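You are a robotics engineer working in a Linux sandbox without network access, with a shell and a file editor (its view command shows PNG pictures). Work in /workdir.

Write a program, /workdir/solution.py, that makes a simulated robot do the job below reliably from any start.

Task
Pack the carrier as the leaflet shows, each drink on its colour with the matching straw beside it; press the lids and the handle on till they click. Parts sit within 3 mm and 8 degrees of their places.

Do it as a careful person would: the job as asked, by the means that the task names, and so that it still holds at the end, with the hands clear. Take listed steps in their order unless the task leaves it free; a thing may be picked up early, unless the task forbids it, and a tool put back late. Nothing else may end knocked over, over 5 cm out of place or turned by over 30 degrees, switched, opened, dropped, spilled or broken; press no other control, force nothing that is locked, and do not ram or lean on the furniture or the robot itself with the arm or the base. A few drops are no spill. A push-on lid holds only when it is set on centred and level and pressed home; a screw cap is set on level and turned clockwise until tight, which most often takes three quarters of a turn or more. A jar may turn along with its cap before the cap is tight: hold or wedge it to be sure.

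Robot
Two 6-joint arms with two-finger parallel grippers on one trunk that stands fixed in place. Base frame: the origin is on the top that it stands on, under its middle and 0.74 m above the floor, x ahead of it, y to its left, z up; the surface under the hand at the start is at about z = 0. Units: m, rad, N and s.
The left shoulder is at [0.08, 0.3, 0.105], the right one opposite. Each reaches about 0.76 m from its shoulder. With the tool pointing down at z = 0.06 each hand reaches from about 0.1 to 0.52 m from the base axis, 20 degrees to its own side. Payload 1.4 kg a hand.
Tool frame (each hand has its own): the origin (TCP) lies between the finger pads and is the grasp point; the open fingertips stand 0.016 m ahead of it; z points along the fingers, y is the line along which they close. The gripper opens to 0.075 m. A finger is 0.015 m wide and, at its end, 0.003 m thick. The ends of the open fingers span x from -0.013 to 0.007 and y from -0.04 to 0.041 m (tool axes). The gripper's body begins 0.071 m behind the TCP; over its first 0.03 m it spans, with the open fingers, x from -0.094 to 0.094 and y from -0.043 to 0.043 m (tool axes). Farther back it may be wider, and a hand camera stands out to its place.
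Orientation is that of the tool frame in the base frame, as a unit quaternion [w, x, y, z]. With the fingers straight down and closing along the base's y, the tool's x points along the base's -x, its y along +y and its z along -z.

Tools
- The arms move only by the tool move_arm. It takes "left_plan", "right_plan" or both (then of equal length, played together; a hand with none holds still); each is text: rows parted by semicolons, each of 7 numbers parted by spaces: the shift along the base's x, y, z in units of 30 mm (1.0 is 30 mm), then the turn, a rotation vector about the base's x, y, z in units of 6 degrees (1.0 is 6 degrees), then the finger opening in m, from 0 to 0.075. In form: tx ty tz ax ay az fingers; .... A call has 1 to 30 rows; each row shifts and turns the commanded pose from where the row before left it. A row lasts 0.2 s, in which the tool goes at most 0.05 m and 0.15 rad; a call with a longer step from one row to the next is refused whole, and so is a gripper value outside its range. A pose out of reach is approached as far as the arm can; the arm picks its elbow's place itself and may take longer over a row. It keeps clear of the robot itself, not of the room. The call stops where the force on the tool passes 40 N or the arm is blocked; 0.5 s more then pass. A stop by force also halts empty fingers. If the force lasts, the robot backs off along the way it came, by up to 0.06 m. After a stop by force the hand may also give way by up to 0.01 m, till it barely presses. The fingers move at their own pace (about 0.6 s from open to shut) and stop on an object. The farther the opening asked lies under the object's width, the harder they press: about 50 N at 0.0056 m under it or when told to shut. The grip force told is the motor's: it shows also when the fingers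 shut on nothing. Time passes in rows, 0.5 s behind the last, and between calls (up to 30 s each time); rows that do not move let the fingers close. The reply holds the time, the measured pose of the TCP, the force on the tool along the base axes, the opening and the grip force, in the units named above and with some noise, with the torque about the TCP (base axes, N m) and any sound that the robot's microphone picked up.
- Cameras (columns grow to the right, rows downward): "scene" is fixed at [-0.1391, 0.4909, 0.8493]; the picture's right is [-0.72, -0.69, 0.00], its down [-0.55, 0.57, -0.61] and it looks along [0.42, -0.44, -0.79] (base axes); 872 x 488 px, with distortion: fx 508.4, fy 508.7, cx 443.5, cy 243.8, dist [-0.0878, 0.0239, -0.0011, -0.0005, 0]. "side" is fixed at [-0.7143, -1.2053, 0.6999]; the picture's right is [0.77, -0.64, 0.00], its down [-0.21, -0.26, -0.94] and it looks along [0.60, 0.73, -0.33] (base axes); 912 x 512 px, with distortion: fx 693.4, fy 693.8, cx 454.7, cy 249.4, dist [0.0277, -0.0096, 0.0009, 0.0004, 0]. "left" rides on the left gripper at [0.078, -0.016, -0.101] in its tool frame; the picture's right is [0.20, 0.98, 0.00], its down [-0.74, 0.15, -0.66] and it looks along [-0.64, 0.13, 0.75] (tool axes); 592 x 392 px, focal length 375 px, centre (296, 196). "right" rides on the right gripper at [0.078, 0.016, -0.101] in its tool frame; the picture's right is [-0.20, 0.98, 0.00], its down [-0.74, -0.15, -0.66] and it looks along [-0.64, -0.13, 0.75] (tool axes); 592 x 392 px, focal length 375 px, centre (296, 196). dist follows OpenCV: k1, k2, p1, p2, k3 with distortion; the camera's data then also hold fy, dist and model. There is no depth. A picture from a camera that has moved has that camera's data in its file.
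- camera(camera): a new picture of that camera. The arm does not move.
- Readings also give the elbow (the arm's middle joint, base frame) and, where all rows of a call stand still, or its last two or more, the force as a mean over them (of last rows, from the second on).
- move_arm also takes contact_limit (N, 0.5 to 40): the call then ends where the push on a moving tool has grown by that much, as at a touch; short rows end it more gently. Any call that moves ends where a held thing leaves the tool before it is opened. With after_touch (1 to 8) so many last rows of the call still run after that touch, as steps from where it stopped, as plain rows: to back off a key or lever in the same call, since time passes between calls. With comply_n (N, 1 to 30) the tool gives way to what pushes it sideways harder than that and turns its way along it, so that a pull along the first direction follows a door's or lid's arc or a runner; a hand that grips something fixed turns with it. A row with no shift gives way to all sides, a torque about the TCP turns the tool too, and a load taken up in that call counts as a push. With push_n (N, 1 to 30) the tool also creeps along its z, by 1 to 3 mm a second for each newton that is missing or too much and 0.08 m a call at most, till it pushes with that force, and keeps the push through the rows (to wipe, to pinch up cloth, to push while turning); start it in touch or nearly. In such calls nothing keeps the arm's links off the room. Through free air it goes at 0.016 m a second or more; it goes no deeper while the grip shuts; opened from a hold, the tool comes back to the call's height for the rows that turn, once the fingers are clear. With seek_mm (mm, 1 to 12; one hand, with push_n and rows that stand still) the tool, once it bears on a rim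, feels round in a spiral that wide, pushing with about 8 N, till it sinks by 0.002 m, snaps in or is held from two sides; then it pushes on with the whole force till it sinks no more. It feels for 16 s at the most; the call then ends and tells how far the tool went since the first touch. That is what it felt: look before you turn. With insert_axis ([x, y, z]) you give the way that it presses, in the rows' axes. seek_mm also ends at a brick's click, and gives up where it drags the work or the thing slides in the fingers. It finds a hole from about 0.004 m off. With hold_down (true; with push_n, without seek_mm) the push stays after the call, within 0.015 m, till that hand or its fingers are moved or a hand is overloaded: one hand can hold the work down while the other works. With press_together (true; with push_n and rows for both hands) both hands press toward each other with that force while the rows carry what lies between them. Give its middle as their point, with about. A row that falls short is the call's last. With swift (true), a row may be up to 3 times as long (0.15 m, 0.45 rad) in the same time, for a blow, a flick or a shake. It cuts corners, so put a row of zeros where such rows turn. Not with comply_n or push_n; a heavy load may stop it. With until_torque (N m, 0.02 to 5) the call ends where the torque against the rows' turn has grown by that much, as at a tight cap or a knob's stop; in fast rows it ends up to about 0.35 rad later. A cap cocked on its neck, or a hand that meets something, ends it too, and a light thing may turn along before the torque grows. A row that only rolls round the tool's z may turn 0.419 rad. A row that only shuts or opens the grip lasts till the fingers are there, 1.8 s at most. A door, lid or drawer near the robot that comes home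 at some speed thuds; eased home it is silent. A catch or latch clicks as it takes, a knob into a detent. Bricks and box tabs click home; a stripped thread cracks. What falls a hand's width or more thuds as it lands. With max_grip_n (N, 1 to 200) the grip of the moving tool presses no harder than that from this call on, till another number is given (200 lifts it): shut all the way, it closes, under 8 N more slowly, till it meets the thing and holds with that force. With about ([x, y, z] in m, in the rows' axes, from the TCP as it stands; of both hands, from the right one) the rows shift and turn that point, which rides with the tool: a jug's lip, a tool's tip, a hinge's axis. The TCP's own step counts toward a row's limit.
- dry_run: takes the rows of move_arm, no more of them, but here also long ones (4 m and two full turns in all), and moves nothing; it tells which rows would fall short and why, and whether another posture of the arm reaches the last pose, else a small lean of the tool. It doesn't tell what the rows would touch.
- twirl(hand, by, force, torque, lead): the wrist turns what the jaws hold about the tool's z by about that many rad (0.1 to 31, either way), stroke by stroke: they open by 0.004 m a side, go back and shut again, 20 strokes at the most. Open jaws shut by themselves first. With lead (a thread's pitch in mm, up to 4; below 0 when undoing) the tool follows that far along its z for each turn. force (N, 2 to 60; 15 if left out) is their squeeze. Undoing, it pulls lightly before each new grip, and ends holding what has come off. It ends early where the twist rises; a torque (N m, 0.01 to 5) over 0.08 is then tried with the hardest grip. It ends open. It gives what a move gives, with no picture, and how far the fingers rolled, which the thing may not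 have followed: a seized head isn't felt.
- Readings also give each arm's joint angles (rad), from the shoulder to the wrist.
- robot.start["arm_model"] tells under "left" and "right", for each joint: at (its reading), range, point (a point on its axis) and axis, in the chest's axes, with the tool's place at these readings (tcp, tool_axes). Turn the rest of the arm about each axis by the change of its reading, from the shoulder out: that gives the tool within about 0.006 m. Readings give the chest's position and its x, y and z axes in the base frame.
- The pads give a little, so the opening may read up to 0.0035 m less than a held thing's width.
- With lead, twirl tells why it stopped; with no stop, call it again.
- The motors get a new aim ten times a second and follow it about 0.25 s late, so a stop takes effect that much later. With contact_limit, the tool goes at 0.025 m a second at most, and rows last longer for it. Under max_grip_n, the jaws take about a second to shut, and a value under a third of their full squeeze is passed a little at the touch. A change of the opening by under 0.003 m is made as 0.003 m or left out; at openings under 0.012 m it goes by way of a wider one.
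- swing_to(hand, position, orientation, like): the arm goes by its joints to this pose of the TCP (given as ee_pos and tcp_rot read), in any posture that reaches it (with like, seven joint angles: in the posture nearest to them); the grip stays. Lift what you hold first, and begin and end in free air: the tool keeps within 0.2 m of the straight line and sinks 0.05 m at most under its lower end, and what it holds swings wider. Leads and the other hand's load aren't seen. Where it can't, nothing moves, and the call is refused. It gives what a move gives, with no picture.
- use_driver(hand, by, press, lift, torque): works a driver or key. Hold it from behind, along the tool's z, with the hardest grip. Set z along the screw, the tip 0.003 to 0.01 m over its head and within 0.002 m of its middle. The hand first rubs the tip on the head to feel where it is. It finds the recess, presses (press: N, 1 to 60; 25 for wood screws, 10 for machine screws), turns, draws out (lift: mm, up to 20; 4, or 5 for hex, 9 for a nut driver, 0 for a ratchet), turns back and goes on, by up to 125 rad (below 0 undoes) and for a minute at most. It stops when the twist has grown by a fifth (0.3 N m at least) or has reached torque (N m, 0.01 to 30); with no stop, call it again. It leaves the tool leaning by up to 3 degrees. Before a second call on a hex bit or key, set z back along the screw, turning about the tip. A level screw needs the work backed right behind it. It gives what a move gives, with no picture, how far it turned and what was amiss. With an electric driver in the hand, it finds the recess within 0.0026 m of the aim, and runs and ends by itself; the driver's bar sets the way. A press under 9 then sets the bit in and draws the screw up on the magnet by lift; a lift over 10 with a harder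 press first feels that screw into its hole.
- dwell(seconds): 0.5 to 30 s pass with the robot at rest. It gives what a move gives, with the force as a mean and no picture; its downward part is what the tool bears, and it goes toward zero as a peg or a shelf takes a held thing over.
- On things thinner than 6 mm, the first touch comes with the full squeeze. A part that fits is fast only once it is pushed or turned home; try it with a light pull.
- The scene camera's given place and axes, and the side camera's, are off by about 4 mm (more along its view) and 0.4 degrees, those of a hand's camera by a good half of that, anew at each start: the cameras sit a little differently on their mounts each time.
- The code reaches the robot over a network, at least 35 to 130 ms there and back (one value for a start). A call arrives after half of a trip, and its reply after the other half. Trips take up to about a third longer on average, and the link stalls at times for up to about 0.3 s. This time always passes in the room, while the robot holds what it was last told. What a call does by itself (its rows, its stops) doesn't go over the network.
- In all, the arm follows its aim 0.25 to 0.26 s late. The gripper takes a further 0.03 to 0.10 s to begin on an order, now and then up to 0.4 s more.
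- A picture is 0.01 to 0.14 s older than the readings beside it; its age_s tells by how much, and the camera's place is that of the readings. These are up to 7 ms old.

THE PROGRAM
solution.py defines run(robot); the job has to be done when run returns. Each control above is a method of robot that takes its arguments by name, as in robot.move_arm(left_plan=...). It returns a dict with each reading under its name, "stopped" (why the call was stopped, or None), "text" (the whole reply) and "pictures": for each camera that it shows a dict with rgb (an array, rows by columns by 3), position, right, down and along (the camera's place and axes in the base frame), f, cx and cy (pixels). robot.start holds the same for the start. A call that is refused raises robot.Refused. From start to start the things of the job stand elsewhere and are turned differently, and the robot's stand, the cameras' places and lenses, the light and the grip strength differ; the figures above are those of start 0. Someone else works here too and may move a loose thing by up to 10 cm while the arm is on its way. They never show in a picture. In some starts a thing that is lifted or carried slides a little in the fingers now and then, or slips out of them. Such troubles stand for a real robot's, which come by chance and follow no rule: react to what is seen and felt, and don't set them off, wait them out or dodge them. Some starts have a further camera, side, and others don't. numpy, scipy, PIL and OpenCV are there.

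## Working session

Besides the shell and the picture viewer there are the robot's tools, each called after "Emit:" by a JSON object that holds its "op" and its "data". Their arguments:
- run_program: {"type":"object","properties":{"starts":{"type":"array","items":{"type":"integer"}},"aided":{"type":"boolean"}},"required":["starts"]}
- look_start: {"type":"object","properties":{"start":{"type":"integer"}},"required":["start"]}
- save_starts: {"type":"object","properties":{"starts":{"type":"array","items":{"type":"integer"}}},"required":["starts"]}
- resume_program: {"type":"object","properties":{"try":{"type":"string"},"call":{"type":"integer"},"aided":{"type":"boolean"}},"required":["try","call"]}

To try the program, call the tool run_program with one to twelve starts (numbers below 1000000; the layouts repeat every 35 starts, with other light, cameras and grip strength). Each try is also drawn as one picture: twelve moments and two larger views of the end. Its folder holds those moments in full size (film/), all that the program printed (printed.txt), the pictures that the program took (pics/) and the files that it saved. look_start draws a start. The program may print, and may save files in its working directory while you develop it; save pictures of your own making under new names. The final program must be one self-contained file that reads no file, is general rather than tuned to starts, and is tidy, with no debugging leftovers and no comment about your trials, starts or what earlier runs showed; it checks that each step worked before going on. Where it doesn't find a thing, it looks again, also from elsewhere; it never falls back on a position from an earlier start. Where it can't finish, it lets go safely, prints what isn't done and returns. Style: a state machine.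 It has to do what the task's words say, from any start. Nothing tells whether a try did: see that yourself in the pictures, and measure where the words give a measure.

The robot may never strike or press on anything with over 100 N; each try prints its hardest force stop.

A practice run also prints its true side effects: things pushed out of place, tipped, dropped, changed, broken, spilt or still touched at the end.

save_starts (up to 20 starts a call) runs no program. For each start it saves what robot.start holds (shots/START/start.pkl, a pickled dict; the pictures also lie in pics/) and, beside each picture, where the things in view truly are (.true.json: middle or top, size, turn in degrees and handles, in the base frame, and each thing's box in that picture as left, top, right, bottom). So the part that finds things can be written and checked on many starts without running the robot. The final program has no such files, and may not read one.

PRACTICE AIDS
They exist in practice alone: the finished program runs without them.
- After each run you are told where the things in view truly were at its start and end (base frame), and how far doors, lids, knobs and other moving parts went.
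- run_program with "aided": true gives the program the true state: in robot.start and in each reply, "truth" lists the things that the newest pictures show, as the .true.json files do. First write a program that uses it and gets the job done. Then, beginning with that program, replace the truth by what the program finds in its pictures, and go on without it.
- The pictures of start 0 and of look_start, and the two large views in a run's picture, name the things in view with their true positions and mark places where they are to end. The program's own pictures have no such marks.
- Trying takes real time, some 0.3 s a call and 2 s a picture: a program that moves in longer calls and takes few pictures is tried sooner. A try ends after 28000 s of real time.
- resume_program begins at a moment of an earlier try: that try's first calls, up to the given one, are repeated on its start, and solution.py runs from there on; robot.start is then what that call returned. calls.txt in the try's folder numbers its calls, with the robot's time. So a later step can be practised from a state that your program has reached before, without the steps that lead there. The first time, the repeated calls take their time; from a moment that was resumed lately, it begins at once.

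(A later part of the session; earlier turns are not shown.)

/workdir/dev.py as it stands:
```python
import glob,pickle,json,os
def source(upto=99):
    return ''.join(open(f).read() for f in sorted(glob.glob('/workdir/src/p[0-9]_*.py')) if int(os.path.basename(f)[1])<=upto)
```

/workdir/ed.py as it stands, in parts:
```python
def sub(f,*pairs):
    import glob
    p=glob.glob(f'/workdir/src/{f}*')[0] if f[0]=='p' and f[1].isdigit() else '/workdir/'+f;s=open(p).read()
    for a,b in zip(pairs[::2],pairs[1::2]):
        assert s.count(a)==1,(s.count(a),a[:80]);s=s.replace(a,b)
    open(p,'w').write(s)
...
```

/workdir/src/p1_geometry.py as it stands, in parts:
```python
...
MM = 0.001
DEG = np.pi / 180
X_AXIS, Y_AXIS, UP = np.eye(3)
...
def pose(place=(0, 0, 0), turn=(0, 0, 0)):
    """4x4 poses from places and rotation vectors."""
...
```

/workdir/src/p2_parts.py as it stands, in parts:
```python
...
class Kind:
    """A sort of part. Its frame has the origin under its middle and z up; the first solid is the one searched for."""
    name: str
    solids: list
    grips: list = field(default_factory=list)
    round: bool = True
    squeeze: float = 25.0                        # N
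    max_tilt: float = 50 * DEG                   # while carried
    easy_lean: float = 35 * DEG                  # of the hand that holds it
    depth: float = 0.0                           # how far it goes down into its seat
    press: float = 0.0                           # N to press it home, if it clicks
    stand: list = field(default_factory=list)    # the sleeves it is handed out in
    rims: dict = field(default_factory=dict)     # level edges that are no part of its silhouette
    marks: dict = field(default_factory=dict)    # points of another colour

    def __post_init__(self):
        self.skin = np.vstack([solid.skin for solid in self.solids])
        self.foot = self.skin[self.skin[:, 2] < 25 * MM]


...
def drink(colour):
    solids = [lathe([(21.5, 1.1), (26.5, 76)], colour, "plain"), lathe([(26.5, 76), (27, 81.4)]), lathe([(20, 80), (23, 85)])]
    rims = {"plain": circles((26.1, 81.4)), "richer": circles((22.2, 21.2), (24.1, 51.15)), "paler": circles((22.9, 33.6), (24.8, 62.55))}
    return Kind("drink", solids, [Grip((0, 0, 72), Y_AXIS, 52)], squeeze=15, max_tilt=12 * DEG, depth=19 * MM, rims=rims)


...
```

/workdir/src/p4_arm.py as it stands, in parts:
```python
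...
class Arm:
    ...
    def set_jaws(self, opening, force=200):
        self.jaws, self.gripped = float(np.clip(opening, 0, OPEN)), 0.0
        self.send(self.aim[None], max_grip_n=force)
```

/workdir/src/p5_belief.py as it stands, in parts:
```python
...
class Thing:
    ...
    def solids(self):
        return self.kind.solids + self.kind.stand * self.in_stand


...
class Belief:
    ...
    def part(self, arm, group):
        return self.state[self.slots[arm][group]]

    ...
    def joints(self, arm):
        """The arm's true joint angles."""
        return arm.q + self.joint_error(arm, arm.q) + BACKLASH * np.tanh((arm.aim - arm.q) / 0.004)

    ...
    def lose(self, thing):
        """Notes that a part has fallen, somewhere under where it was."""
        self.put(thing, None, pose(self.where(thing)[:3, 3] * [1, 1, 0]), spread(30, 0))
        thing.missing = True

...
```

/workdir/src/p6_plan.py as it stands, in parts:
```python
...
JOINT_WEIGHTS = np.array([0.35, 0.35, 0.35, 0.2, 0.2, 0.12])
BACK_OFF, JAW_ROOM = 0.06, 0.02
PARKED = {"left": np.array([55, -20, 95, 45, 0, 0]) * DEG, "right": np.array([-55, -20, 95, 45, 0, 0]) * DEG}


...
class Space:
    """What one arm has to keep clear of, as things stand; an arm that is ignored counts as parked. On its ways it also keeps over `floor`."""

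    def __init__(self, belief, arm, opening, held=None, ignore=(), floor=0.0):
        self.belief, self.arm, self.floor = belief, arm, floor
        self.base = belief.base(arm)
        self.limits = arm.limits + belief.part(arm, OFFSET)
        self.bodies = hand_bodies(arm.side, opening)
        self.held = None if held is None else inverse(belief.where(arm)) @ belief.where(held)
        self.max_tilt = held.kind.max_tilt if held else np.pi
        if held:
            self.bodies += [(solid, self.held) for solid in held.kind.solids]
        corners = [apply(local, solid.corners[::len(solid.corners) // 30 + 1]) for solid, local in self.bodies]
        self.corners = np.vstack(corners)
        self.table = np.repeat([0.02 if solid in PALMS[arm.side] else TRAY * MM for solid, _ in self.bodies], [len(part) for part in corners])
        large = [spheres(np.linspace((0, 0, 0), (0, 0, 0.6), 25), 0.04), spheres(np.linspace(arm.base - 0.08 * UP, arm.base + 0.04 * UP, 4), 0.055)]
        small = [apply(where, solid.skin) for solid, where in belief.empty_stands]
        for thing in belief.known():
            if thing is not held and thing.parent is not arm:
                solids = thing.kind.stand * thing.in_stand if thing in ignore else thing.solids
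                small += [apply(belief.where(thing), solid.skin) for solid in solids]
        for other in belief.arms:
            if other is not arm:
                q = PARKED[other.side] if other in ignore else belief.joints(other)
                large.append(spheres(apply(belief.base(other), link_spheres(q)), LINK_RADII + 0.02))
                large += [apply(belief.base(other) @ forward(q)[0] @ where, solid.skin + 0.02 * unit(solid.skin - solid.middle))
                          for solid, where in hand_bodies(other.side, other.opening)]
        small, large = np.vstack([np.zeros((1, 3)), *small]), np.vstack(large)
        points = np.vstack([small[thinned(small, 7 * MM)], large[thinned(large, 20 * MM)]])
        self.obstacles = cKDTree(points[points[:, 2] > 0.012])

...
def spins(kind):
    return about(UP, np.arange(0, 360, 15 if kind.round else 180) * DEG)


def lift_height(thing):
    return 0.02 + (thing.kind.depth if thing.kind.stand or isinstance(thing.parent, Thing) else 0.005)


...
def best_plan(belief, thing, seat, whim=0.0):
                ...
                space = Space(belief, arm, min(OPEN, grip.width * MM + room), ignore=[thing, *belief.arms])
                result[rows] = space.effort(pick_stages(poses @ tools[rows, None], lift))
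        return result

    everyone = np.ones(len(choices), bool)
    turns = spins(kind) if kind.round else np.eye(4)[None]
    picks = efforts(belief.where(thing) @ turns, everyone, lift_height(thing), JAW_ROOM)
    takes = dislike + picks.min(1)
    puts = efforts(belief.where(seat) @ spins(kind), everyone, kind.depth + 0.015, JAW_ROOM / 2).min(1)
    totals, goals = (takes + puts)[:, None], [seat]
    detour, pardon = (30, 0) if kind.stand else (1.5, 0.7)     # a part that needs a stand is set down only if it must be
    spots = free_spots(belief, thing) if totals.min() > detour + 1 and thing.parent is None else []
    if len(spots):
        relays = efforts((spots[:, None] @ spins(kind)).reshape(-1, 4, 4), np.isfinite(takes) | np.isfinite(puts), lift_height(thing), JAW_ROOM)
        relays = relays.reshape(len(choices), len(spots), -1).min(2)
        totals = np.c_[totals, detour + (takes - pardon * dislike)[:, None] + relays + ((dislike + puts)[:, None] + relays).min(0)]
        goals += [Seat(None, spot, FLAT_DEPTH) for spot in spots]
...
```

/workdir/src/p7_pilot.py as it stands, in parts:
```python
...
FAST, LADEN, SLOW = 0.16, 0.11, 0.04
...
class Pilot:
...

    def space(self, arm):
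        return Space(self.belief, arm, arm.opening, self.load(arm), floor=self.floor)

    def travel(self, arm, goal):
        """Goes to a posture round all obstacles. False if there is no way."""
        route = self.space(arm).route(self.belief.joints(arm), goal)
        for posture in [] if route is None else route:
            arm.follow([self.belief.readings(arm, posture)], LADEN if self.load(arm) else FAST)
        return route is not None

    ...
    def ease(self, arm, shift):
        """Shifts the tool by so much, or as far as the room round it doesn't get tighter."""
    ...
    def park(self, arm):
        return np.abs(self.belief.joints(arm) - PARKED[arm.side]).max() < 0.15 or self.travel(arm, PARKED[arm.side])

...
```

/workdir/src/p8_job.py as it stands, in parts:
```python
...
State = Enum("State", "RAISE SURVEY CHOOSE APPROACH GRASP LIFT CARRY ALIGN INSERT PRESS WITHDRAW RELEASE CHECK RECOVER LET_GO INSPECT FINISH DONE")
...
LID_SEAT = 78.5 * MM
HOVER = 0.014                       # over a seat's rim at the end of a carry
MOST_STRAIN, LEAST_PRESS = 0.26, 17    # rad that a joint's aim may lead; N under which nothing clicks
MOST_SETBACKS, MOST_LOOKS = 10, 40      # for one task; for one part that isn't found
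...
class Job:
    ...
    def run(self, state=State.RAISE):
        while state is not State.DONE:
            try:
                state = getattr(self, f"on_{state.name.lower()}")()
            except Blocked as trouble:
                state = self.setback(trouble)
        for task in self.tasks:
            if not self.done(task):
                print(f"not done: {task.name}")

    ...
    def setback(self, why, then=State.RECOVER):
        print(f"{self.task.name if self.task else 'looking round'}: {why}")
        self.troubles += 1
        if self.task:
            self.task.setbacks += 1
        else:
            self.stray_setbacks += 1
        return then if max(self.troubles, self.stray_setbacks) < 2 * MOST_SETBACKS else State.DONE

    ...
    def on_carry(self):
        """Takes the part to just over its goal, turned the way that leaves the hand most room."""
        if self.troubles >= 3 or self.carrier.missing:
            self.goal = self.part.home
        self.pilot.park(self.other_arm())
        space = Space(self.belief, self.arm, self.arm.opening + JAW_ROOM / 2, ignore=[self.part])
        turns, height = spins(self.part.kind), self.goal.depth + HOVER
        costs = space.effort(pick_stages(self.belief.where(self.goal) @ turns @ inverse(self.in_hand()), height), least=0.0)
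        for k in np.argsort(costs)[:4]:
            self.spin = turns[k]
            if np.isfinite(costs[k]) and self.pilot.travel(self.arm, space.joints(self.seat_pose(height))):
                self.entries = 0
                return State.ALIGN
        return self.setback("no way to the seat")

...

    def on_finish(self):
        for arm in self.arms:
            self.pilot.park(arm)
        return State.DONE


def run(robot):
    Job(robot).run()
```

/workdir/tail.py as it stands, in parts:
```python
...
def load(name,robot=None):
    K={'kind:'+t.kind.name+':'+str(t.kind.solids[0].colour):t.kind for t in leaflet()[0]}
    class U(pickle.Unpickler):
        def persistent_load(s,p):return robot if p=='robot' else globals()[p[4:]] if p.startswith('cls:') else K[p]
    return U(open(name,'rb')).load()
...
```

```bash
cd /workdir && cat src/p3_vision.py
```

```text
# ---------------------------------------------------------------- matching outlines in a picture

# hue range in degrees, least saturation, least brightness relative to the picture's greys
SHADES = {"teal": (165, 200, 0.22, 0.15), "green": (90, 155, 0.22, 0.25), "blue": (198, 235, 0.25, 0.3),
          "pink": (290, 340, 0.17, 0.5), "yellow": (33, 66, 0.25, 0.5), "orange": (20, 46, 0.33, 0.4), "brown": (8, 36, 0.5, 0.2)}
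PROFILE_STEP = 0.5
PICTURE_NOISE, SHAPE_NOISE = spread(0.2, 0.08), spread(0.3, 0.6)


def ramp(value, edge, width):
    return np.clip((value - edge) / width + 0.5, 0, 1)


class View:
    """A hand camera's picture with its colour cast taken out."""

    def __init__(self, picture):
        rgb = np.asarray(picture["rgb"], np.float32)
        self.focal = picture["f"]
        self.centre = np.array([picture["cx"], picture["cy"]]) - 0.5
        self.size = np.array(rgb.shape[1::-1])
        pixels = cv2.blur(rgb, (5, 5))[::4, ::4].reshape(-1, 3) + 1
        tint = pixels / pixels.mean(1, keepdims=True)
        cast = np.ones(3, np.float32)
        for tolerance in (0.25, 0.12, 0.08):
            greys = (np.abs(tint / cast - 1).max(1) < tolerance) & (pixels.max(1) < 245)
            if greys.sum() > 200:
                cast = np.median(tint[greys], axis=0)
        self.rgb = rgb / cast
        self.level = np.clip(np.percentile(pixels[greys].mean(1), 75) if greys.any() else 140, 90, 170)
        self.hue, self.saturation, value = cv2.split(cv2.cvtColor(cv2.GaussianBlur(self.rgb, (0, 0), 0.8) / 255, cv2.COLOR_RGB2HSV))
        self.brightness = value * 255 / self.level
        self.masks = {}

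    def mask(self, colour):
        """How well each pixel fits a colour, from 0 to 1."""
        if colour not in self.masks:
            if colour == "grey":
                fit = 1 - ramp(self.saturation, 0.3, 0.1)
            elif colour == "smooth":
                fit = 1 - ramp(cv2.medianBlur(np.abs(self.brightness - cv2.medianBlur(self.brightness, 5)), 5), 0.016, 0.012)
            elif colour == "white":
                fit = (1 - ramp(self.saturation, 0.19, 0.08)) * ramp(self.brightness, 1.05, 0.25) * self.mask("smooth")
            elif colour == "any":       # deep shade and glare hide a colour
                fit = 0.8 * np.maximum(1 - ramp(self.brightness, 0.5, 0.2), ramp(self.brightness, 1.2, 0.2) * self.mask("smooth"))
            else:
                low, high, saturation, brightness = SHADES[colour]
                fit = (ramp(self.hue, low, 8) * (1 - ramp(self.hue, high, 8)) * ramp(self.saturation, saturation, 0.1)
                       * ramp(self.brightness, brightness, 0.2))
            self.masks[colour] = fit.astype(np.float32)
        return self.masks[colour]

    def project(self, points):
        return points[..., :2] / np.maximum(points[..., 2:], 0.005) * self.focal + self.centre

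    def shows(self, points, border=3):
        pixels = self.project(points)
        return (points[..., 2] > 0.03) & ((pixels > border) & (pixels < self.size - 1 - border)).all(-1)

    @staticmethod
    def sample(image, pixels):
        pixels = pixels.astype(np.float32)
        return cv2.remap(image, pixels[..., 0], pixels[..., 1], cv2.INTER_LINEAR, borderMode=cv2.BORDER_REPLICATE)


def hidden(points, bodies, grow=1.5 * MM, reach=1.0, eye=np.zeros(3)):
    """Which points the bodies, given as (solid, pose), hide from the eye."""
    result = np.zeros(len(points), bool)
    ways = unit(points - eye)
    for solid, where in bodies:
        middle = where[:3, :3] @ solid.middle + where[:3, 3] - eye
        near = ~result & (middle @ middle - (ways @ middle).clip(0) ** 2 < (solid.radius + abs(grow)) ** 2)
        if near.any():
            axes, origin = where[:3, :3], where[:3, 3]
            result[near] = solid.crossed((eye - origin) @ axes, (points[near] - origin) @ axes, grow, reach)
    return result


def silhouette(view, solid, where):
    """Points about 4 pixels apart on a solid's outline, and the outward normals in the picture."""
    corners = apply(where, solid.corners)
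    if corners[:, 2].min() < 0.01:
        return np.zeros((0, 3)), np.zeros((0, 2))
    pixels = view.project(corners)
    order = cv2.convexHull(pixels.astype(np.float32), returnPoints=False)[:, 0]
    order = np.r_[order, order[0]]
    sides = np.diff(pixels[order], axis=0)
    run = np.r_[0, norm(sides, axis=1).cumsum()]
    at = np.arange(2, run[-1], 4.0)
    depths = 1 / np.interp(at, run, 1 / corners[order, 2])
    rays = np.stack([np.interp(at, run, c) for c in (corners[order] / corners[order, 2:]).T], 1)
    return rays * depths[:, None], unit(sides)[np.searchsorted(run, at) - 1] @ [[0, -1], [1, 0]]


@dataclass
class Outline:
    """A part's visible edge points in the camera's frame, each with the colour inside it or another of the looks below."""
    points: np.ndarray
    normals: np.ndarray
    colours: np.ndarray


def outline(view, solids, rims, where, others):
    parts = []
    for solid in solids:
        if solid.look:
            points, normals = silhouette(view, solid, where)
            alike = [(s, where) for s in solids if s is not solid and s.colour == solid.colour]
            unlike = [(s, where) for s in solids if s.colour != solid.colour]
            keep = ~hidden(points, alike, 0.5 * MM, 10.0) & ~hidden(points, unlike, 0.0)
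            parts.append((points[keep], normals[keep], np.full(keep.sum(), solid.look)))
    for look, (points, outward) in rims.items():
        along = view.project(apply(where, points + np.cross(outward, UP) * 0.1 * MM))
        points = apply(where, points)
        turned_away = (outward @ where[:3, :3].T * unit(points)).sum(1)
        if look in ("richer", "paler"):
            keep = turned_away < -0.3
        else:
            keep = ~hidden(points, [(s, where) for s in solids], -0.8 * MM) & (points @ where[:3, 2] < -0.2 * norm(points, axis=1))
            keep &= turned_away > (0.05 if look in SHADES else -1)
        parts.append((points[keep], (unit(along - view.project(points)) @ [[0, -1], [1, 0]])[keep], np.full(keep.sum(), look)))
    points, normals, colours = (np.concatenate(column) for column in zip(*parts))
    keep = view.shows(points)
    keep[keep] = ~hidden(points[keep], others)
    return Outline(points[keep], normals[keep], colours[keep])


def edge_profiles(view, edge, reach):
    """For each edge point, how much the picture looks like that edge at each offset along its normal."""
    offsets = np.arange(-reach - 6, reach + 6.1, PROFILE_STEP)
    line = view.project(edge.points)[:, None] + offsets[:, None] * edge.normals[:, None]
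    across = edge.normals[:, None] @ [[0, 1], [-1, 0]]
    rgb = sum(view.sample(view.rgb, line + shift * across) for shift in (-1.3, 0, 1.3)) / 3
    slope = norm(gaussian_filter1d(rgb, 1.4, axis=1, order=1), axis=2) / PROFILE_STEP / view.level
    result = np.zeros_like(slope)
    for colour in np.unique(edge.colours):
        rows = edge.colours == colour
        if colour == "rim":
            crest = (-gaussian_filter1d(np.log(rgb[rows].mean(2) + 15), 2, axis=1, order=2)).clip(0)
            result[rows] = crest / (crest + 0.015) * maximum_filter1d(view.sample(view.mask("teal"), line[rows]), 15, axis=1)
        elif colour == "plain":
            result[rows] = slope[rows] / (slope[rows] + 0.05)
        elif colour in ("richer", "paler"):
            chroma = np.ptp(rgb[rows], axis=2) / (rgb[rows].max(2) + 15)
            change = (gaussian_filter1d(chroma, 1.6, axis=1, order=1) * (1 if colour == "richer" else -1)).clip(0) / PROFILE_STEP
            result[rows] = change / (change + 0.04)
        elif colour == "lit face":
            fall = (-gaussian_filter1d(rgb[rows].mean(2), 1.4, axis=1, order=1)).clip(0) / PROFILE_STEP / view.level
            result[rows] = fall / (fall + 0.05) * ramp(np.roll(rgb[rows].max(2), 4, 1) / view.level, 0.85, 0.3)
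        else:
            fit = view.sample(view.mask(colour), line[rows])
            inside = np.roll(maximum_filter1d(np.maximum(fit, view.sample(view.mask("any"), line[rows])), 7, axis=1), 7, 1)
            outside = np.roll(fit, -6, 1)
            weight = inside * (1 - (0 if colour == "grey" else 0.75) * outside)
            result[rows] = slope[rows] / (slope[rows] + 0.12) * gaussian_filter1d(maximum_filter1d(weight, 7, axis=1), 1, axis=1)
    result[~((line > 1) & (line < view.size - 2)).all(-1)] = 0
    return result[:, 12:-12]


def edge_rates(view, edge, where):
    """How many pixels each edge point moves along its normal for a twist of the part in its own frame."""
    points, normals = edge.points, edge.normals
    shift = np.c_[normals, -(normals * points[:, :2]).sum(1) / points[:, 2]] * view.focal / points[:, 2:]
    return np.c_[shift @ where[:3, :3], np.cross(points - where[:3, 3], shift) @ where[:3, :3]]


def peaks(profiles, expected, window):
    """Offset and strength of the best edge near each expected offset."""
    reach = (profiles.shape[1] - 1) / 2 * PROFILE_STEP
    offsets = np.arange(profiles.shape[1]) * PROFILE_STEP - reach
    middle = profiles[:, 1:-1]
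    tops = middle * (middle >= profiles[:, :-2]) * (middle > profiles[:, 2:])
    score = tops * np.exp(-0.5 * ((offsets[1:-1] - expected[:, None]) / window) ** 2)
    rows, best = np.arange(len(profiles)), score.argmax(1) + 1
    before, top, after = (profiles[rows, best + k] for k in (-1, 0, 1))
    shift = (0.5 * (before - after) / np.minimum(before - 2 * top + after, -1e-6)).clip(-0.5, 0.5)
    return offsets[best] + shift * PROFILE_STEP, tops[rows, best - 1]


def best_guess(profiles, rates, start):
    """Annealed random search for the deviation, in standard deviations, that puts most points on edges."""
    rows = np.arange(0, len(rates), len(rates) // 200 + 1)
    middle = profiles[:, 1:-1]
    tops = (middle * (middle >= profiles[:, :-2]) * (middle > profiles[:, 2:]))[rows]
    typical = norm(rates[rows], axis=1).mean()
    guesses = start[None] * 0
    for scale in (1.2, 0.5, 0.25, 0.12, 0.06):
        guesses = np.vstack([guesses, guesses[RANDOM.integers(len(guesses), size=900)] + scale * RANDOM.normal(size=(900, 6))])
        blur = max(0.8, 0.15 * scale * typical) / PROFILE_STEP
        table = gaussian_filter1d(maximum_filter1d(tops, int(blur) * 2 + 1, axis=1), blur, axis=1)
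        columns = np.rint((guesses - start) @ rates[rows].T / PROFILE_STEP + (tops.shape[1] - 1) / 2).astype(int)
        hits = table[np.arange(len(rows)), columns.clip(0, tops.shape[1] - 1)] * ((columns >= 0) & (columns < tops.shape[1]))
        score = hits.mean(1) * min(len(rates), 80) - 0.5 * (guesses ** 2).sum(1)
        guesses = guesses[np.argsort(-score)[:25]]
    return guesses[0]


@dataclass
class Match:
    """A part's pose in the camera's frame, and what the edges alone say about a twist from that pose."""
    where: np.ndarray
    information: np.ndarray
    pull: np.ndarray
    count: int
    support: float

    @property
    def merit(self):
        """How many more points lie on edges than would in clutter."""
        return self.count * (self.support - 0.6)


def match(view, solids, rims, expected, covariance, others, rough=False):
    """Fits a part's outline to the picture, starting from its expected pose. None if too little shows.
    A rough outline is trusted less, above all for its distance."""
    values, vectors = np.linalg.eigh(covariance)
    root = vectors * np.sqrt(values.clip(0))
    deviation = np.zeros(6)
    for stage in range(4):
        where = expected @ step(root @ deviation)
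        edge = outline(view, solids, rims, where, others)
        if len(edge.points) < 20:
            return None
        rates = edge_rates(view, edge, where)
        scaled = rates @ root
        unsure = np.percentile(norm(scaled, axis=1), 80)
        reach = int(np.clip((3 * unsure + 3, unsure + 3, 4, 4)[stage], 4, 60))
        profiles = edge_profiles(view, edge, reach)
        start = deviation
        if stage == 0 and unsure > 1:
            deviation = best_guess(profiles, scaled, start)
        design = np.c_[scaled, 0.35 * (edge.colours != "rim")]
        estimate = np.r_[deviation, 0]
        for window in ((5, 3), (4, 2.5), (2, 1.5), (1.5, 1.2))[stage]:
            offsets, strengths = peaks(profiles, design @ estimate - scaled @ start, window)
            for _ in range(3):
                misses = offsets - design @ estimate + scaled @ start
                weights = ramp(strengths, 0.3, 0.3) / (1 + (misses / (0.6 * window)) ** 2) ** 2
                weights /= max(0.36, 0.008 * weights.sum())
                normal = design.T @ (design * weights[:, None])
                estimate = np.linalg.solve(normal + np.eye(7), design.T @ (weights * (offsets + scaled @ start)))
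        deviation = estimate[:6]
    design = np.c_[rates, design[:, 6]]
    normal, pull = design.T @ (design * weights[:, None]), design.T @ (weights * offsets)
    share = normal[:6, 6] / (normal[6, 6] + 1)
    information, pull = normal[:6, :6] - np.outer(share, normal[6, :6]), pull[:6] - share * pull[6]
    middle = edge.points.mean(0)
    sight_line = np.r_[middle @ where[:3, :3], 0, 0, 0]
    to_part = adjoint(pose(apply(inverse(where), middle[None])[0]))
    noise = to_part @ (PICTURE_NOISE + rough * SHAPE_NOISE) @ to_part.T + rough * 0.012 ** 2 * np.outer(sight_line, sight_line)
    soften = inverse(np.eye(6) + information @ noise)
    return Match(where, soften @ information, soften @ pull, len(offsets), float(np.mean((strengths > 0.3) & (np.abs(misses) < 1.5))))


def convincing(view, kind, found, others):
    """Whether a match is good enough for a part whose place is in doubt: edges nearly all round, and its colours inside."""
    fits = []
    for solid in kind.solids:
        if solid.colour:
            points = apply(found.where, solid.middle + 0.8 * (solid.skin - solid.middle))
            points = points[view.shows(points)]
            points = points[~hidden(points, others)]
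            if len(points):
                fits += list(view.sample(view.mask(solid.colour), view.project(points)[None])[0])
    return found.support > 0.8 and (sum(fits) + 1.5) / (len(fits) + 3) > 0.3


def colour_score(view, kind, poses, taken):
    """For poses in the camera's frame: how far the part's colours fill its outline, and stop at it."""
    def read(colour, points):
        pixels = view.project(points)
        known = view.shows(points) & (view.sample(taken, pixels) < 0.5)
        return np.where(known, view.sample(view.mask(colour), pixels), 0.25)

    inside, outside = [], []
    for solid in kind.solids:
        if solid.colour:
            skin = solid.skin[RANDOM.permutation(len(solid.skin))[:40]]
            inside.append(read(solid.colour, apply(poses, solid.middle + 0.8 * (skin - solid.middle))).mean(1))
            outward = solid.normals[(skin @ solid.normals.T - solid.offsets).argmax(1)]
            halo = apply(poses, skin + 7 * MM * outward)
            sideways = np.abs((unit(halo) * (outward @ poses[:, :3, :3].swapaxes(1, 2))).sum(-1)) < 0.45
            outside.append((read(solid.colour, halo) * sideways).sum(1) / (sideways.sum(1) + 1))
    inside += [read(colour, apply(poses, points)).mean(1) for colour, points in kind.marks.items()]
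    return np.mean(inside, 0) - 0.6 * outside[0]


def likely_poses(view, camera, kind, rests, taken):
    """The few poses on the table, in one of the resting poses given, that the part's colours suggest."""
    anchor = kind.solids[0]
    rows, columns = np.nonzero((view.mask(anchor.colour) * (1 - taken))[::4, ::4] > 0.5)
    rays = np.c_[(np.c_[columns, rows] * 4 - view.centre) / view.focal, np.ones(len(rows))] @ camera[:3, :3].T
    rays = rays[unit(rays)[:, 2] < -0.15]
    poses = []
    for rest in rests:
        middle = apply(rest, anchor.middle[None])[0]
        places = camera[:3, 3] + rays * (middle[2] - camera[2, 3]) / rays[:, 2:]
        places = places[(places[:, 0] > 0.03) & (places[:, 0] < 0.56) & (np.abs(places[:, 1]) < 0.85)] * [1, 1, 0]
        spins = np.zeros(1) if kind.round and rest[2, 2] ** 2 > 0.9 else np.arange(0, 180 if not kind.marks and rest[2, 2] > 0.9 else 360, 8) * DEG
        places = places[thinned(places, (3 if len(spins) == 1 else 9 if kind.marks else 6) * MM)]
        poses.append((pose(places)[:, None] @ about(UP, spins) @ pose(-middle * [1, 1, 0]) @ rest).reshape(-1, 4, 4))
    poses = np.concatenate(poses)
    if not len(poses):
        return []
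    scores = np.concatenate([colour_score(view, kind, inverse(camera) @ poses[k:k + 5000], taken) for k in range(0, len(poses), 5000)])
    best = []
    while len(best) < 4 and scores.max() > 0.3:
        best.append(poses[scores.argmax()])
        scores[norm(apply(poses, anchor.corners[::16]) - apply(best[-1], anchor.corners[::16]), axis=2).max(1) < 0.025] = 0
    return best
```

```bash
cd /workdir && cat an44.py && ls runs && OMP_NUM_THREADS=1 timeout 500 python an44.py $(ls runs | grep -E '^(009|01[0-5])_')
```

```text
# in-hand shift between take and first insert, per carry
from rp import *
for run in sys.argv[1:]:
    fs=sorted(glob.glob(f'runs/{run}/st/[0-9]*.pkl'));L0=None;out=[];n=0
    for f in fs:
        st=os.path.basename(f)[5:-4]
        if st=='LIFT':d=load(f);j=d['job'];L0=j.in_hand();op=j.arm.opening;Lc=None
        elif st=='CARRY' and L0 is not None and Lc is None:Lc=load(f)['job'].in_hand()
        elif st=='INSERT' and L0 is not None:
            j=load(f)['job'];n+=1
            p=np.r_[np.multiply(j.plan.grip.point,MM),1]
            def sh(L):return (inverse(L0)@L@p-p)[:3]*1000
            s=sh(j.in_hand());t=twist_of(inverse(L0)@j.in_hand())[3:]/DEG
            if norm(s)>2.5 or norm(t[:2])>4:out.append('%s#%d lift%s all%s rot%s dop%.1f'%(j.part.name,n,sh(Lc),s,t,(j.arm.opening-op)*1000))
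            L0=None
    print(run,n,*['\n    '+o for o in out])
003_start2
004_start2
005_start2
005_start37
005_start5
006_start2
007_start2
007_start25
007_start37
007_start8
008_start2
009_start2
010_start2
010_start5
010_start8
011_start0
011_start1
011_start2
011_start3
011_start4
011_start5
011_start6
011_start7
012_start1
012_start10
012_start29
012_start7
013_start2
014_start1
014_start29
014_start4
014_start7
015_start11
015_start12
015_start13
015_start15
015_start16
015_start17
015_start18
015_start19
015_start20
015_start9
016_start10
016_start11
rp
009_start2 0
010_start2 3 
    blue drink#3 lift[ 0.5  0.3 -0.4] all[-1.6 -1.4  5.7] rot[ 0.8 -0.5 -0.6] dop0.0
010_start5 8 
    lid 4#7 lift[ 0.  -0.   0.7] all[ 1.3 -2.8 -2.5] rot[ 7.5  2.8 -0.1] dop0.0
010_start8 3
011_start0 12
011_start1 3
011_start2 15
011_start3 9
011_start4 7
011_start5 8
011_start6 15
011_start7 15
012_start1 17 
    handle#17 lift[ 0.   1.1 -2.6] all[-0.   0.8 -3.3] rot[-1.   0.1 -0.1] dop0.0
012_start10 15 
    pink drink#1 lift[-0.  0.  0.] all[ -0.8  -0.3 -19.7] rot[-0.7  2.6  8. ] dop1.3 
    yellow drink#3 lift[-1.5 -2.4 -8.6] all[-1.2 -1.9 -9.7] rot[ 0.6 -1.1  1. ] dop1.2 
    blue drink#4 lift[-0.2 -0.2 -0.1] all[-2.6 -4.4  2.5] rot[ 0.9 -0.5  0.5] dop-0.7 
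    bottle#10 lift[ 0.4 -0.6 -0.9] all[ 0.2 -1.2 -6.4] rot[ 1.4 -0.6  0. ] dop-0.2
012_start29 17
012_start7 15
013_start2 0
014_start1 15
014_start29 16 
    bottle#9 lift[ 0.1 -0.1  0.1] all[ 1.6  0.5 -1.2] rot[-1.5  4.   0.3] dop0.0
014_start4 15
014_start7 15
015_start11 15 
    yellow drink#1 lift[-0.1 -0.1 -0.1] all[ -0.4  -1.3 -21.8] rot[-0.8  0.6 -0. ] dop1.3
015_start12 15 
    handle#15 lift[ 0.1 -0.3  0.2] all[ 0.3 -0.5 -3.8] rot[ 0.1  0.2 -0.2] dop0.0
015_start13 15
015_start15 15
015_start16 15 
    ice pack#10 lift[-0.  -0.4  0. ] all[ 0.  -0.5 -3.7] rot[-0.4  0.1 -0.2] dop0.0
015_start17 15 
    ice pack#9 lift[ 0.  -0.2 -0.2] all[-0.   0.8 -4.2] rot[-0.5 -0.1  0.2] dop0.0 
    handle#15 lift[ 0.1 -0.7  0.5] all[ 0.  -0.7 -4.7] rot[-0.7  0.1  0.1] dop-0.3
015_start18 15
015_start19 15
015_start20 15
015_start9 15
```

```bash
cd /workdir && cat tail.py mk.py hook1.py && tail -40 runs/015_start9/printed.txt
```

```text
import os,sys,traceback,types
STOP_STEP=99;MAX_REC=4;RESUME=None;HOOK=lambda *a:0
class Spy:
    def __init__(s,robot):
        s.r=robot;s.Refused=robot.Refused;s.start=robot.start;s.n=0;s.truth=[];s.t=0;s.calls=[];s.F=0
    def __getattr__(s,k):
        f=getattr(s.r,k)
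        def g(**kw):
            s.n+=1;r=f(**kw)
            if 'time' in r:s.t=r['time']
            if r.get('pictures'):s.truth=r.get('truth') or [];s.pic=r['pictures']
            if k!='camera':
                s.F=np.array(r[(kw.get('hand') or next(x for x in kw if x.endswith('_plan'))[:-5])+'_wrist_force'])
                ex=[l for l in r['text'].split('\n') if l.strip() and 'stops so far' not in l and not l.split(':')[0].replace('left_','').replace('right_','') in('time','ee_pos','tcp_rot','wrist_force','mean force','wrist_torque','opening','gripper_force','joint angles','elbow','head pan, tilt','chest position','chest axes') and 'joints allow' not in l]
                if ex or r['stopped']:LOG('   TEXT',r['stopped'],ex)
            return r
        return g
_lf=None
def LOG(*a):
    global _lf
    if _lf is None:_lf=open('log.txt','w')
    _lf.write(' '.join(str(x) for x in a)+'\n');_lf.flush()
class Pk(pickle.Pickler):
    def persistent_id(s,o):
        if isinstance(o,Spy):return 'robot'
        if isinstance(o,Kind):return 'kind:'+o.name+':'+str(o.solids[0].colour)
        if isinstance(o,type) and o.__name__ in OWN:return 'cls:'+o.__name__
OWN=('Job','Task','Thing','Arm','Belief','Pilot','Plan','Grip','Solid','Seat')
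def save(job,name,**kw):
    with open(name,'wb') as f:Pk(f).dump(dict(job=job,**kw))
def load(name,robot=None):
    K={'kind:'+t.kind.name+':'+str(t.kind.solids[0].colour):t.kind for t in leaflet()[0]}
    class U(pickle.Unpickler):
        def persistent_load(s,p):return robot if p=='robot' else globals()[p[4:]] if p.startswith('cls:') else K[p]
    return U(open(name,'rb')).load()
Pk.reducer_override=lambda s,o:(_new,(type(o),),o.__dict__) if type(o).__name__ in OWN and not isinstance(o,type) else NotImplemented
import copyreg;_new=copyreg.__newobj__
def run(robot):
    spy=Spy(robot);os.makedirs('ov',exist_ok=True);os.makedirs('st',exist_ok=True);state=State.RAISE
    if RESUME:
        LOG('resume')
        d=load(RESUME,spy);job=d['job'];state=State[d['state']];spy.n=d['n']
    else: job=Job(spy)
    b=job.belief;_look=Belief.look;trace_absorb(LOG)
    def rel(t,h):
        x,y=nearest(b,t,spy.truth),nearest(b,h,spy.truth)
        return None if x[0] is None or y[0] is None else (x[1]-y[1])*1000
    def look(s,arm):
        t0=time.process_time();_shoot=arm.shoot
        def shoot():
            p=_shoot();del arm.shoot;save(job,'st/look%03d.pkl'%(s.looks+1),side=arm.side,pic={k:v for k,v in p.items()},truth=spy.truth,n=spy.n);return p
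        arm.shoot=shoot;v=_look(s,arm);cv2.imwrite('ov/%03d.jpg'%s.looks,overlay(s,arm,v),[1,92]);o=''
        if job.part is not None and job.part.local is not None:
            x,e=nearest(b,job.part,spy.truth);o='part %s seen %d'%(job.part.name,job.part.seen_at==s.looks)
            if x:o+=' true %s tilt %s yaw %s err-vs-host %s'%(np.array(x['centre'])*1000,x['tilt'],x['yaw'],rel(job.part,job.task.seat.host))
            if job.part.parent is not None:
                L=inverse(b.where(job.goal))@b.where(job.part);o+=' | off %s tilt %.1f doubt %s'%(L[:3,3]*1000,b.offset(job.part,job.goal)[2]/DEG,b.doubt(job.part,job.goal.host)[:3]*1000)
        LOG('  look',s.looks,arm.side,'%.1fs'%(time.process_time()-t0),o,'missing',[t.name for t in s.known() if t.missing],'unknown',sum(t.local is None for t in s.things));return v
    Belief.look=look
    _sight=Belief.sight
    def sight(s,view,arm,t):
        w0=inverse(s.where(t.parent))@s.where(t);_sight(s,view,arm,t);d=twist_of(inverse(w0)@inverse(s.where(t.parent))@s.where(t))
        if t.sightings>3 and (norm(d[:3])>4*MM or norm(d[3:5])>3*DEG):LOG('  SHIFT',t.name,'held' if isinstance(t.parent,Arm) else 'seat' if t.parent else 'table',d[:3]*1000,d[3:]/DEG)
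    Belief.sight=sight
    _settle=Pilot.settle
    def settle(s,arm,tool,point,scale,*a,**k):
        n=spy.n;e0=s.error(arm,tool,point);r=_settle(s,arm,tool,point,scale,*a,**k);e=s.error(arm,tool,point)
        LOG('  settle %d steps'%(spy.n-n),e0[:3]*1000,e0[3:]/DEG,'->',e[:3]*1000,e[3:]/DEG,'%.1f'%r);return r
    Pilot.settle=settle
    _send=Arm.send
    def send(a,aims,**k):
        q0=a.q.copy()
        try:_send(a,aims,**k)
        finally:
            spy.calls.append(dict(n=spy.n,side=a.side,q0=q0,q=a.q.copy(),aim=a.aim.copy(),rows=len(aims),F=spy.F,op=a.opening,state=cur[0]))
            if cur[0] in('PRESS','INSERT','LIFT','RELEASE','WITHDRAW'):LOG('   send',len(aims),'tcp',b.where(a)[:3,3]*1000,'lag',(a.aim-a.q)*1000,'F',spy.F,'op %.1f'%(a.opening*1000))
    Arm.send=send;cur=['']
    def wrap(st):
        f=getattr(Job,'on_'+st.name.lower())
        def g(s):
            cur[0]=st.name;save(job,'st/%04d_%s.pkl'%(spy.n,st.name),state=st.name,n=spy.n);HOOK(s,st,spy)
            LOG(st.name,'call',spy.n,'t %.0f'%spy.t,(s.task.name+' '+s.arm.side+' lean %.0f grip %s %s op %.1f'%(np.degrees(np.arctan2(-s.plan.hold[2,0],-s.plan.hold[2,2])),s.plan.grip.point,'' if s.goal is s.task.seat else 'SPOT',s.arm.opening*1000)) if s.task and s.plan else '')
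            if st is State.APPROACH and s.task.step>STOP_STEP:return State.DONE
            return f(s)
        setattr(Job,'on_'+st.name.lower(),g)
    for st in State:
        if st is not State.DONE:wrap(st)
    _sb=Job.setback
    def sb(s,why,*a):LOG('SETBACK',why);return _sb(s,why,*a)
    Job.setback=sb
    _r=Job.on_recover;cnt=[0]
    def rec(s):
        cnt[0]+=1
        return State.DONE if cnt[0]>MAX_REC else _r(s)
    Job.on_recover=rec
    try:job.run(state)
    except Exception:LOG(traceback.format_exc());print(traceback.format_exc()[-600:])
    pickle.dump(spy.calls,open('calls.pkl','wb'));print('done',sum(job.done(t) for t in job.tasks),'calls',spy.n,'looks',b.looks)
import sys
from dev import source
# python mk.py final | python mk.py dev "CFG overrides"
s=source(9)
if sys.argv[1]!='final': s+='\n# ======== dev tail\n'+open('/workdir/devlib.py').read()+open('/workdir/tail.py').read()+'\n'+'\n'.join(sys.argv[2:])+'\n'
open('/workdir/solution.py','w').write(s);compile(s,'s','exec')
def HK(job,st,spy):
    if st is State.RAISE:
        for t in job.belief.things:
            if t.kind.name=='drink':t.kind.squeeze=30
lid of the blue drink: set down, to be gripped anew
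lid of the blue drink: the right arm stopped in row 1 (right hand): the force on the tool passed its limit at 40 N (the readings are from after the stop); the commanded pose is now the measured one
lid of the blue drink: the part isn't over its seat
lid of the blue drink: the part isn't over its seat
lid of the blue drink: the part isn't over its seat
lid of the blue drink: the part isn't over its seat
lid of the blue drink: the part isn't over its seat
lid of the blue drink: the part isn't over its seat
lid of the blue drink: no way to the seat
lid of the blue drink: no way to the seat
lid of the blue drink: the part isn't over its seat
lid of the blue drink: the part isn't over its seat
lid of the blue drink: the part isn't over its seat
not done: blue drink
not done: lid of the blue drink
done 13 calls 902 looks 241
```

```bash
cd /workdir && grep -h "^CARRY\|^ALIGN" runs/016_start10/log.txt runs/016_start11/log.txt | head -20; grep -h "^CARRY" runs/015_start11/log.txt | head -4; cat ed.py; cat tplan.py; cat sm.py
```

```text
CARRY call 35 t 73 pink drink left lean 7 grip (0, 0, 72)  op 51.3
ALIGN call 38 t 81 pink drink left lean 7 grip (0, 0, 72)  op 51.3
CARRY call 62 t 109 green drink left lean 7 grip (0, 0, 72)  op 51.5
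ALIGN call 65 t 119 green drink left lean 7 grip (0, 0, 72)  op 51.5
CARRY call 87 t 147 yellow drink left lean 7 grip (0, 0, 72)  op 51.7
ALIGN call 89 t 153 yellow drink left lean 7 grip (0, 0, 72)  op 51.7
CARRY call 115 t 185 blue drink left lean 7 grip (0, 0, 72)  op 52.6
ALIGN call 118 t 195 blue drink left lean 7 grip (0, 0, 72)  op 52.5
CARRY call 37 t 71 yellow drink left lean 7 grip (0, 0, 72)  op 51.5
ALIGN call 39 t 77 yellow drink left lean 7 grip (0, 0, 72)  op 51.5
CARRY call 60 t 103 pink drink left lean 7 grip (0, 0, 72)  op 51.5
ALIGN call 63 t 112 pink drink left lean 7 grip (0, 0, 72)  op 51.5
CARRY call 89 t 143 blue drink left lean 7 grip (0, 0, 72)  op 51.5
ALIGN call 91 t 151 blue drink left lean 7 grip (0, 0, 72)  op 51.0
CARRY call 118 t 183 green drink left lean 7 grip (0, 0, 72)  op 51.7
ALIGN call 121 t 193 green drink left lean 7 grip (0, 0, 72)  op 51.7
CARRY call 37 t 75 yellow drink left lean 7 grip (0, 0, 72)  op 51.7
CARRY call 62 t 110 pink drink left lean 7 grip (0, 0, 72)  op 51.7
CARRY call 85 t 147 blue drink left lean 7 grip (0, 0, 72)  op 51.7
CARRY call 110 t 186 green drink left lean 7 grip (0, 0, 72)  op 51.9
def sub(f,*pairs):
    import glob
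    p=glob.glob(f'/workdir/src/{f}*')[0] if f[0]=='p' and f[1].isdigit() else '/workdir/'+f;s=open(p).read()
    for a,b in zip(pairs[::2],pairs[1::2]):
        assert s.count(a)==1,(s.count(a),a[:80]);s=s.replace(a,b)
    open(p,'w').write(s)
def cut(f,start,end,new):
    import glob
    p=glob.glob(f'/workdir/src/{f}*')[0] if f[0]=='p' and f[1].isdigit() else '/workdir/'+f;s=open(p).read()
    assert s.count(start)==1,(s.count(start),start);i=s.index(start);j=len(s) if end is None else s.index(end,i+1);open(p,'w').write(s[:i]+new+s[j:])
from dev import *
exec(source(6));import time,sys
np.set_printoptions(precision=2,suppress=True,linewidth=200)
class R: Refused=Exception
def setup(n):
    r=R();r.start=pickle.load(open(f'shots/{n}/start.pkl','rb'));arms=[Arm(r,h) for h in('left','right')]
    TH=json.load(open(f'shots/{n}/pics/000_scene.true.json'))['things'];things=[];k=iter(['pink','green','yellow','blue']);k2=iter(['pink','green','yellow','blue']);W=[]
    for t in TH:
        nm=t['name'];c=''
        if 'jelly' in nm:c=next(k);K=drink(c)
        elif 'straw' in nm:c=next(k2);K=straw(c)
        else:K={'cup carrier':CARRIER,'drink lid':LID,'tall ice pack':PACK,'syrup bottle':BOTTLE,'carrier handle':HANDLE}[nm]
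        things.append(Thing((c+' '+K.name).strip(),K));W.append(pose(t['centre'][:2]+[t['foot_top_z'][0]],[0,0,t['yaw']*DEG]))
    b=Belief(arms,things);b.state[:]=0
    for t,w in zip(things,W): b.put(t,None,w,np.zeros((6,6)));t.in_stand=bool(t.kind.stand)
    return b
if __name__=='__main__':
  for n in map(int,sys.argv[1:]):
    b=setup(n);C=b.where(b.carrier);o='%d '%n;t0=time.time();wells=iter(WELLS.values())
    for name in('drink','lid','bottle','ice pack','straw','handle'):
        o+=' |'+name[:3]
        for t in[t for t in b.things if t.kind.name==name]:
            c=t.name.split()[0];xy=WELLS[c] if name=='drink' else next(wells) if name=='lid' else SOCKETS[c] if name=='straw' else(107,0) if name=='bottle' else(0,0)
            seat=C@pose(np.array([*xy,FLOOR+(79 if name=='lid' else 0)])*MM);P=best_plan(b,t,Seat(None,seat,t.kind.depth))
            if P: p=P;o+=' %s%.0f%s'%(p.arm.side[0],np.degrees(np.arctan2(-p.hold[2,0],-p.hold[2,2])),'' if p.goal.local is seat else 'SPOT%s%.0f'%(p.goal.local[:2,3],twist_of(p.goal.local)[5]/DEG))+('@%s%s'%(p.grip.point[1],'xyz'[p.grip.axis.argmax()]) if name=='handle' else '@%d'%p.grip.point[2] if name in('straw','bottle') else '')
            else:o+=' NONE'
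            b.leave_stand(t);b.put(t,None,seat,np.zeros((6,6)));t.in_stand=False
    print(o,'%.0fs'%(time.time()-t0),flush=True)
# python sm.py runs... : per task state sequence
import sys,re
AB=dict(APPROACH='A',GRASP='G',LIFT='l',CARRY='c',ALIGN='a',INSERT='I',PRESS='P',RELEASE='R',CHECK='k',RECOVER='!',LET_GO='X',WITHDRAW='w',SURVEY='s',INSPECT='N',FINISH='F',CHOOSE='',RAISE='')
for r in sys.argv[1:]:
    out=[];cur=None
    for l in open(f'runs/{r}/log.txt'):
        m=re.match(r'^([A-Z_]+) call (\d+) t (\d+) ?(.*)',l)
        if m:
            if m[1]=='APPROACH':
                k=re.match(r'(.*) (left|right) lean (-?\d+)',m[4]);n=k[1].replace('lid of the ','L-').replace(' drink','').replace(' straw','/')
                out.append(f'{n}:{k[2][0]}{k[3]}{"*" if "SPOT" in m[4] else ""} ')
            if not out:out.append('')
            out[-1]+=AB[m[1]]
        elif 'heard: snap' in l:out[-1]+='+'
        elif 'Traceback' in l:out[-1]+='CRASH'
    out=[re.sub(r's{4,}',lambda m:'s%d'%len(m[0]),o).replace('AGlcaI','.').replace('Rks','') for o in out]
    print(r,' | '.join(out))
```

```bash
cd /workdir && cp -r src src_bak3 && cat > e8.py <<'EOF'
from ed import *
sub('p2','''    depth: float = 0.0                           # how far it goes down into its seat
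''','''    depth: float = 0.0                           # how far it goes down into its seat
    droop: float = 0.0                           # how far it can slide down in the fingers and still be held
''','''squeeze=15, max_tilt=12 * DEG, depth=19 * MM, rims=rims)''','''squeeze=30, max_tilt=12 * DEG, depth=19 * MM, droop=18 * MM, rims=rims)''')
sub('p6','''    """What one arm has to keep clear of, as things stand; an arm that is ignored counts as parked. On its ways it also keeps over `floor`."""

    def __init__(self, belief, arm, opening, held=None, ignore=(), floor=0.0):''','''    """What one arm has to keep clear of, as things stand; an arm that is ignored counts as parked.
    On its ways it also keeps over `floor`, and leaves room for the held part to droop."""

    def __init__(self, belief, arm, opening, held=None, ignore=(), floor=0.0, droop=0.0):''',
'''            self.bodies += [(solid, self.held) for solid in held.kind.solids]
''','''            self.bodies += [(solid, self.held) for solid in held.kind.solids]
            self.bodies += [(held.kind.solids[0], self.held @ pose(-droop * UP))] * (droop > 0)
''','''    return 0.02 + (thing.kind.depth if''','''    return 0.02 + thing.kind.droop + (thing.kind.depth if''',
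'''everyone, kind.depth + 0.015, JAW_ROOM / 2)''','''everyone, kind.depth + kind.droop + HOVER, JAW_ROOM / 2)''',
'''BACK_OFF, JAW_ROOM = 0.06, 0.02
''','''BACK_OFF, JAW_ROOM = 0.06, 0.02
HOVER = 0.014       # over a seat's rim at the end of a carry
''')
sub('p7','''    def space(self, arm):
        return Space(self.belief, arm, arm.opening, self.load(arm), floor=self.floor)
''','''    def space(self, arm, droop=0.0):
        return Space(self.belief, arm, arm.opening, self.load(arm), floor=self.floor, droop=droop)
''','''        route = self.space(arm).route(self.belief.joints(arm), goal)
''','''        load = self.load(arm)
        route = self.space(arm, load.kind.droop if load else 0.0).route(self.belief.joints(arm), goal)
''','''LADEN if self.load(arm) else FAST''','''LADEN if load else FAST''')
sub('p8','''HOVER = 0.014                       # over a seat's rim at the end of a carry
''','','''spins(self.part.kind), self.goal.depth + HOVER
''','''spins(self.part.kind), self.goal.depth + self.part.kind.droop + HOVER
''','''            except Blocked as trouble:''','''            except (Blocked, np.linalg.LinAlgError) as trouble:''',
'''< 2 * MOST_SETBACKS else State.DONE''','''< 2 * MOST_SETBACKS else State.FINISH''',
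'''    def on_finish(self):
        for arm in self.arms:
            self.pilot.park(arm)
''','''    def on_finish(self):
        """Leaves both hands empty and clear of the work."""
        for arm in self.arms:
            with contextlib.suppress(Blocked):
                if arm.gripped:
                    self.pilot.ease(arm, -0.2 * UP)
                    arm.set_jaws(arm.opening + JAW_ROOM)
                    self.belief.lose(self.pilot.load(arm))
                self.pilot.park(arm)
''')
EOF
python e8.py && grep -n "HOVER" src/* && OMP_NUM_THREADS=1 timeout 550 python tplan.py 21 22 23 24 2>&1 | tail
```

```text
src/p6_plan.py:7:HOVER = 0.014       # over a seat's rim at the end of a carry
src/p6_plan.py:298:    puts = efforts(belief.where(seat) @ spins(kind), everyone, kind.depth + kind.droop + HOVER, JAW_ROOM / 2).min(1)
src/p8_job.py:253:        turns, height = spins(self.part.kind), self.goal.depth + self.part.kind.droop + HOVER
src/p8_job.py:311:        self.pilot.slide(self.arm, pose((goal.depth + HOVER - self.belief.offset(self.part, goal)[1]) * UP) @ self.belief.where(self.arm))
src/p8_job.py:347:            self.pilot.ease(arm, max(0.01, self.goal.depth + HOVER - self.belief.offset(self.part, self.goal)[1]) * UP)
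21  |dri l7 l7 l7 l7 |lid l15 l15 l15 l22 |bot l-0@53 |ice l22 |str l45@135 l38@115 l45@100 r22@100 |han l68@0x 7s
22  |dri l7 l15 l7 l7 |lid l15 l15 l15 l22 |bot l7@53 |ice l15 |str l45@135 l38@115 l45@115 r22@100 |han l68@0x 8s
23  |dri l7 l7 l7 l7 |lid l7 l15 l15 l22 |bot l-7@53 |ice l15 |str r30@135 l38@115 l45@100 l30@85 |han r60@0x 7s
24  |dri l7 l7 l7 l7 |lid l15 l15 l15 l22 |bot l7@53 |ice l15 |str r53@135 l38@115 r22@115 l30@85 |han r45@0x 8s
```

```bash
cd /workdir && python mk.py dev "MAX_REC=25"
```

```text
(no output)
```

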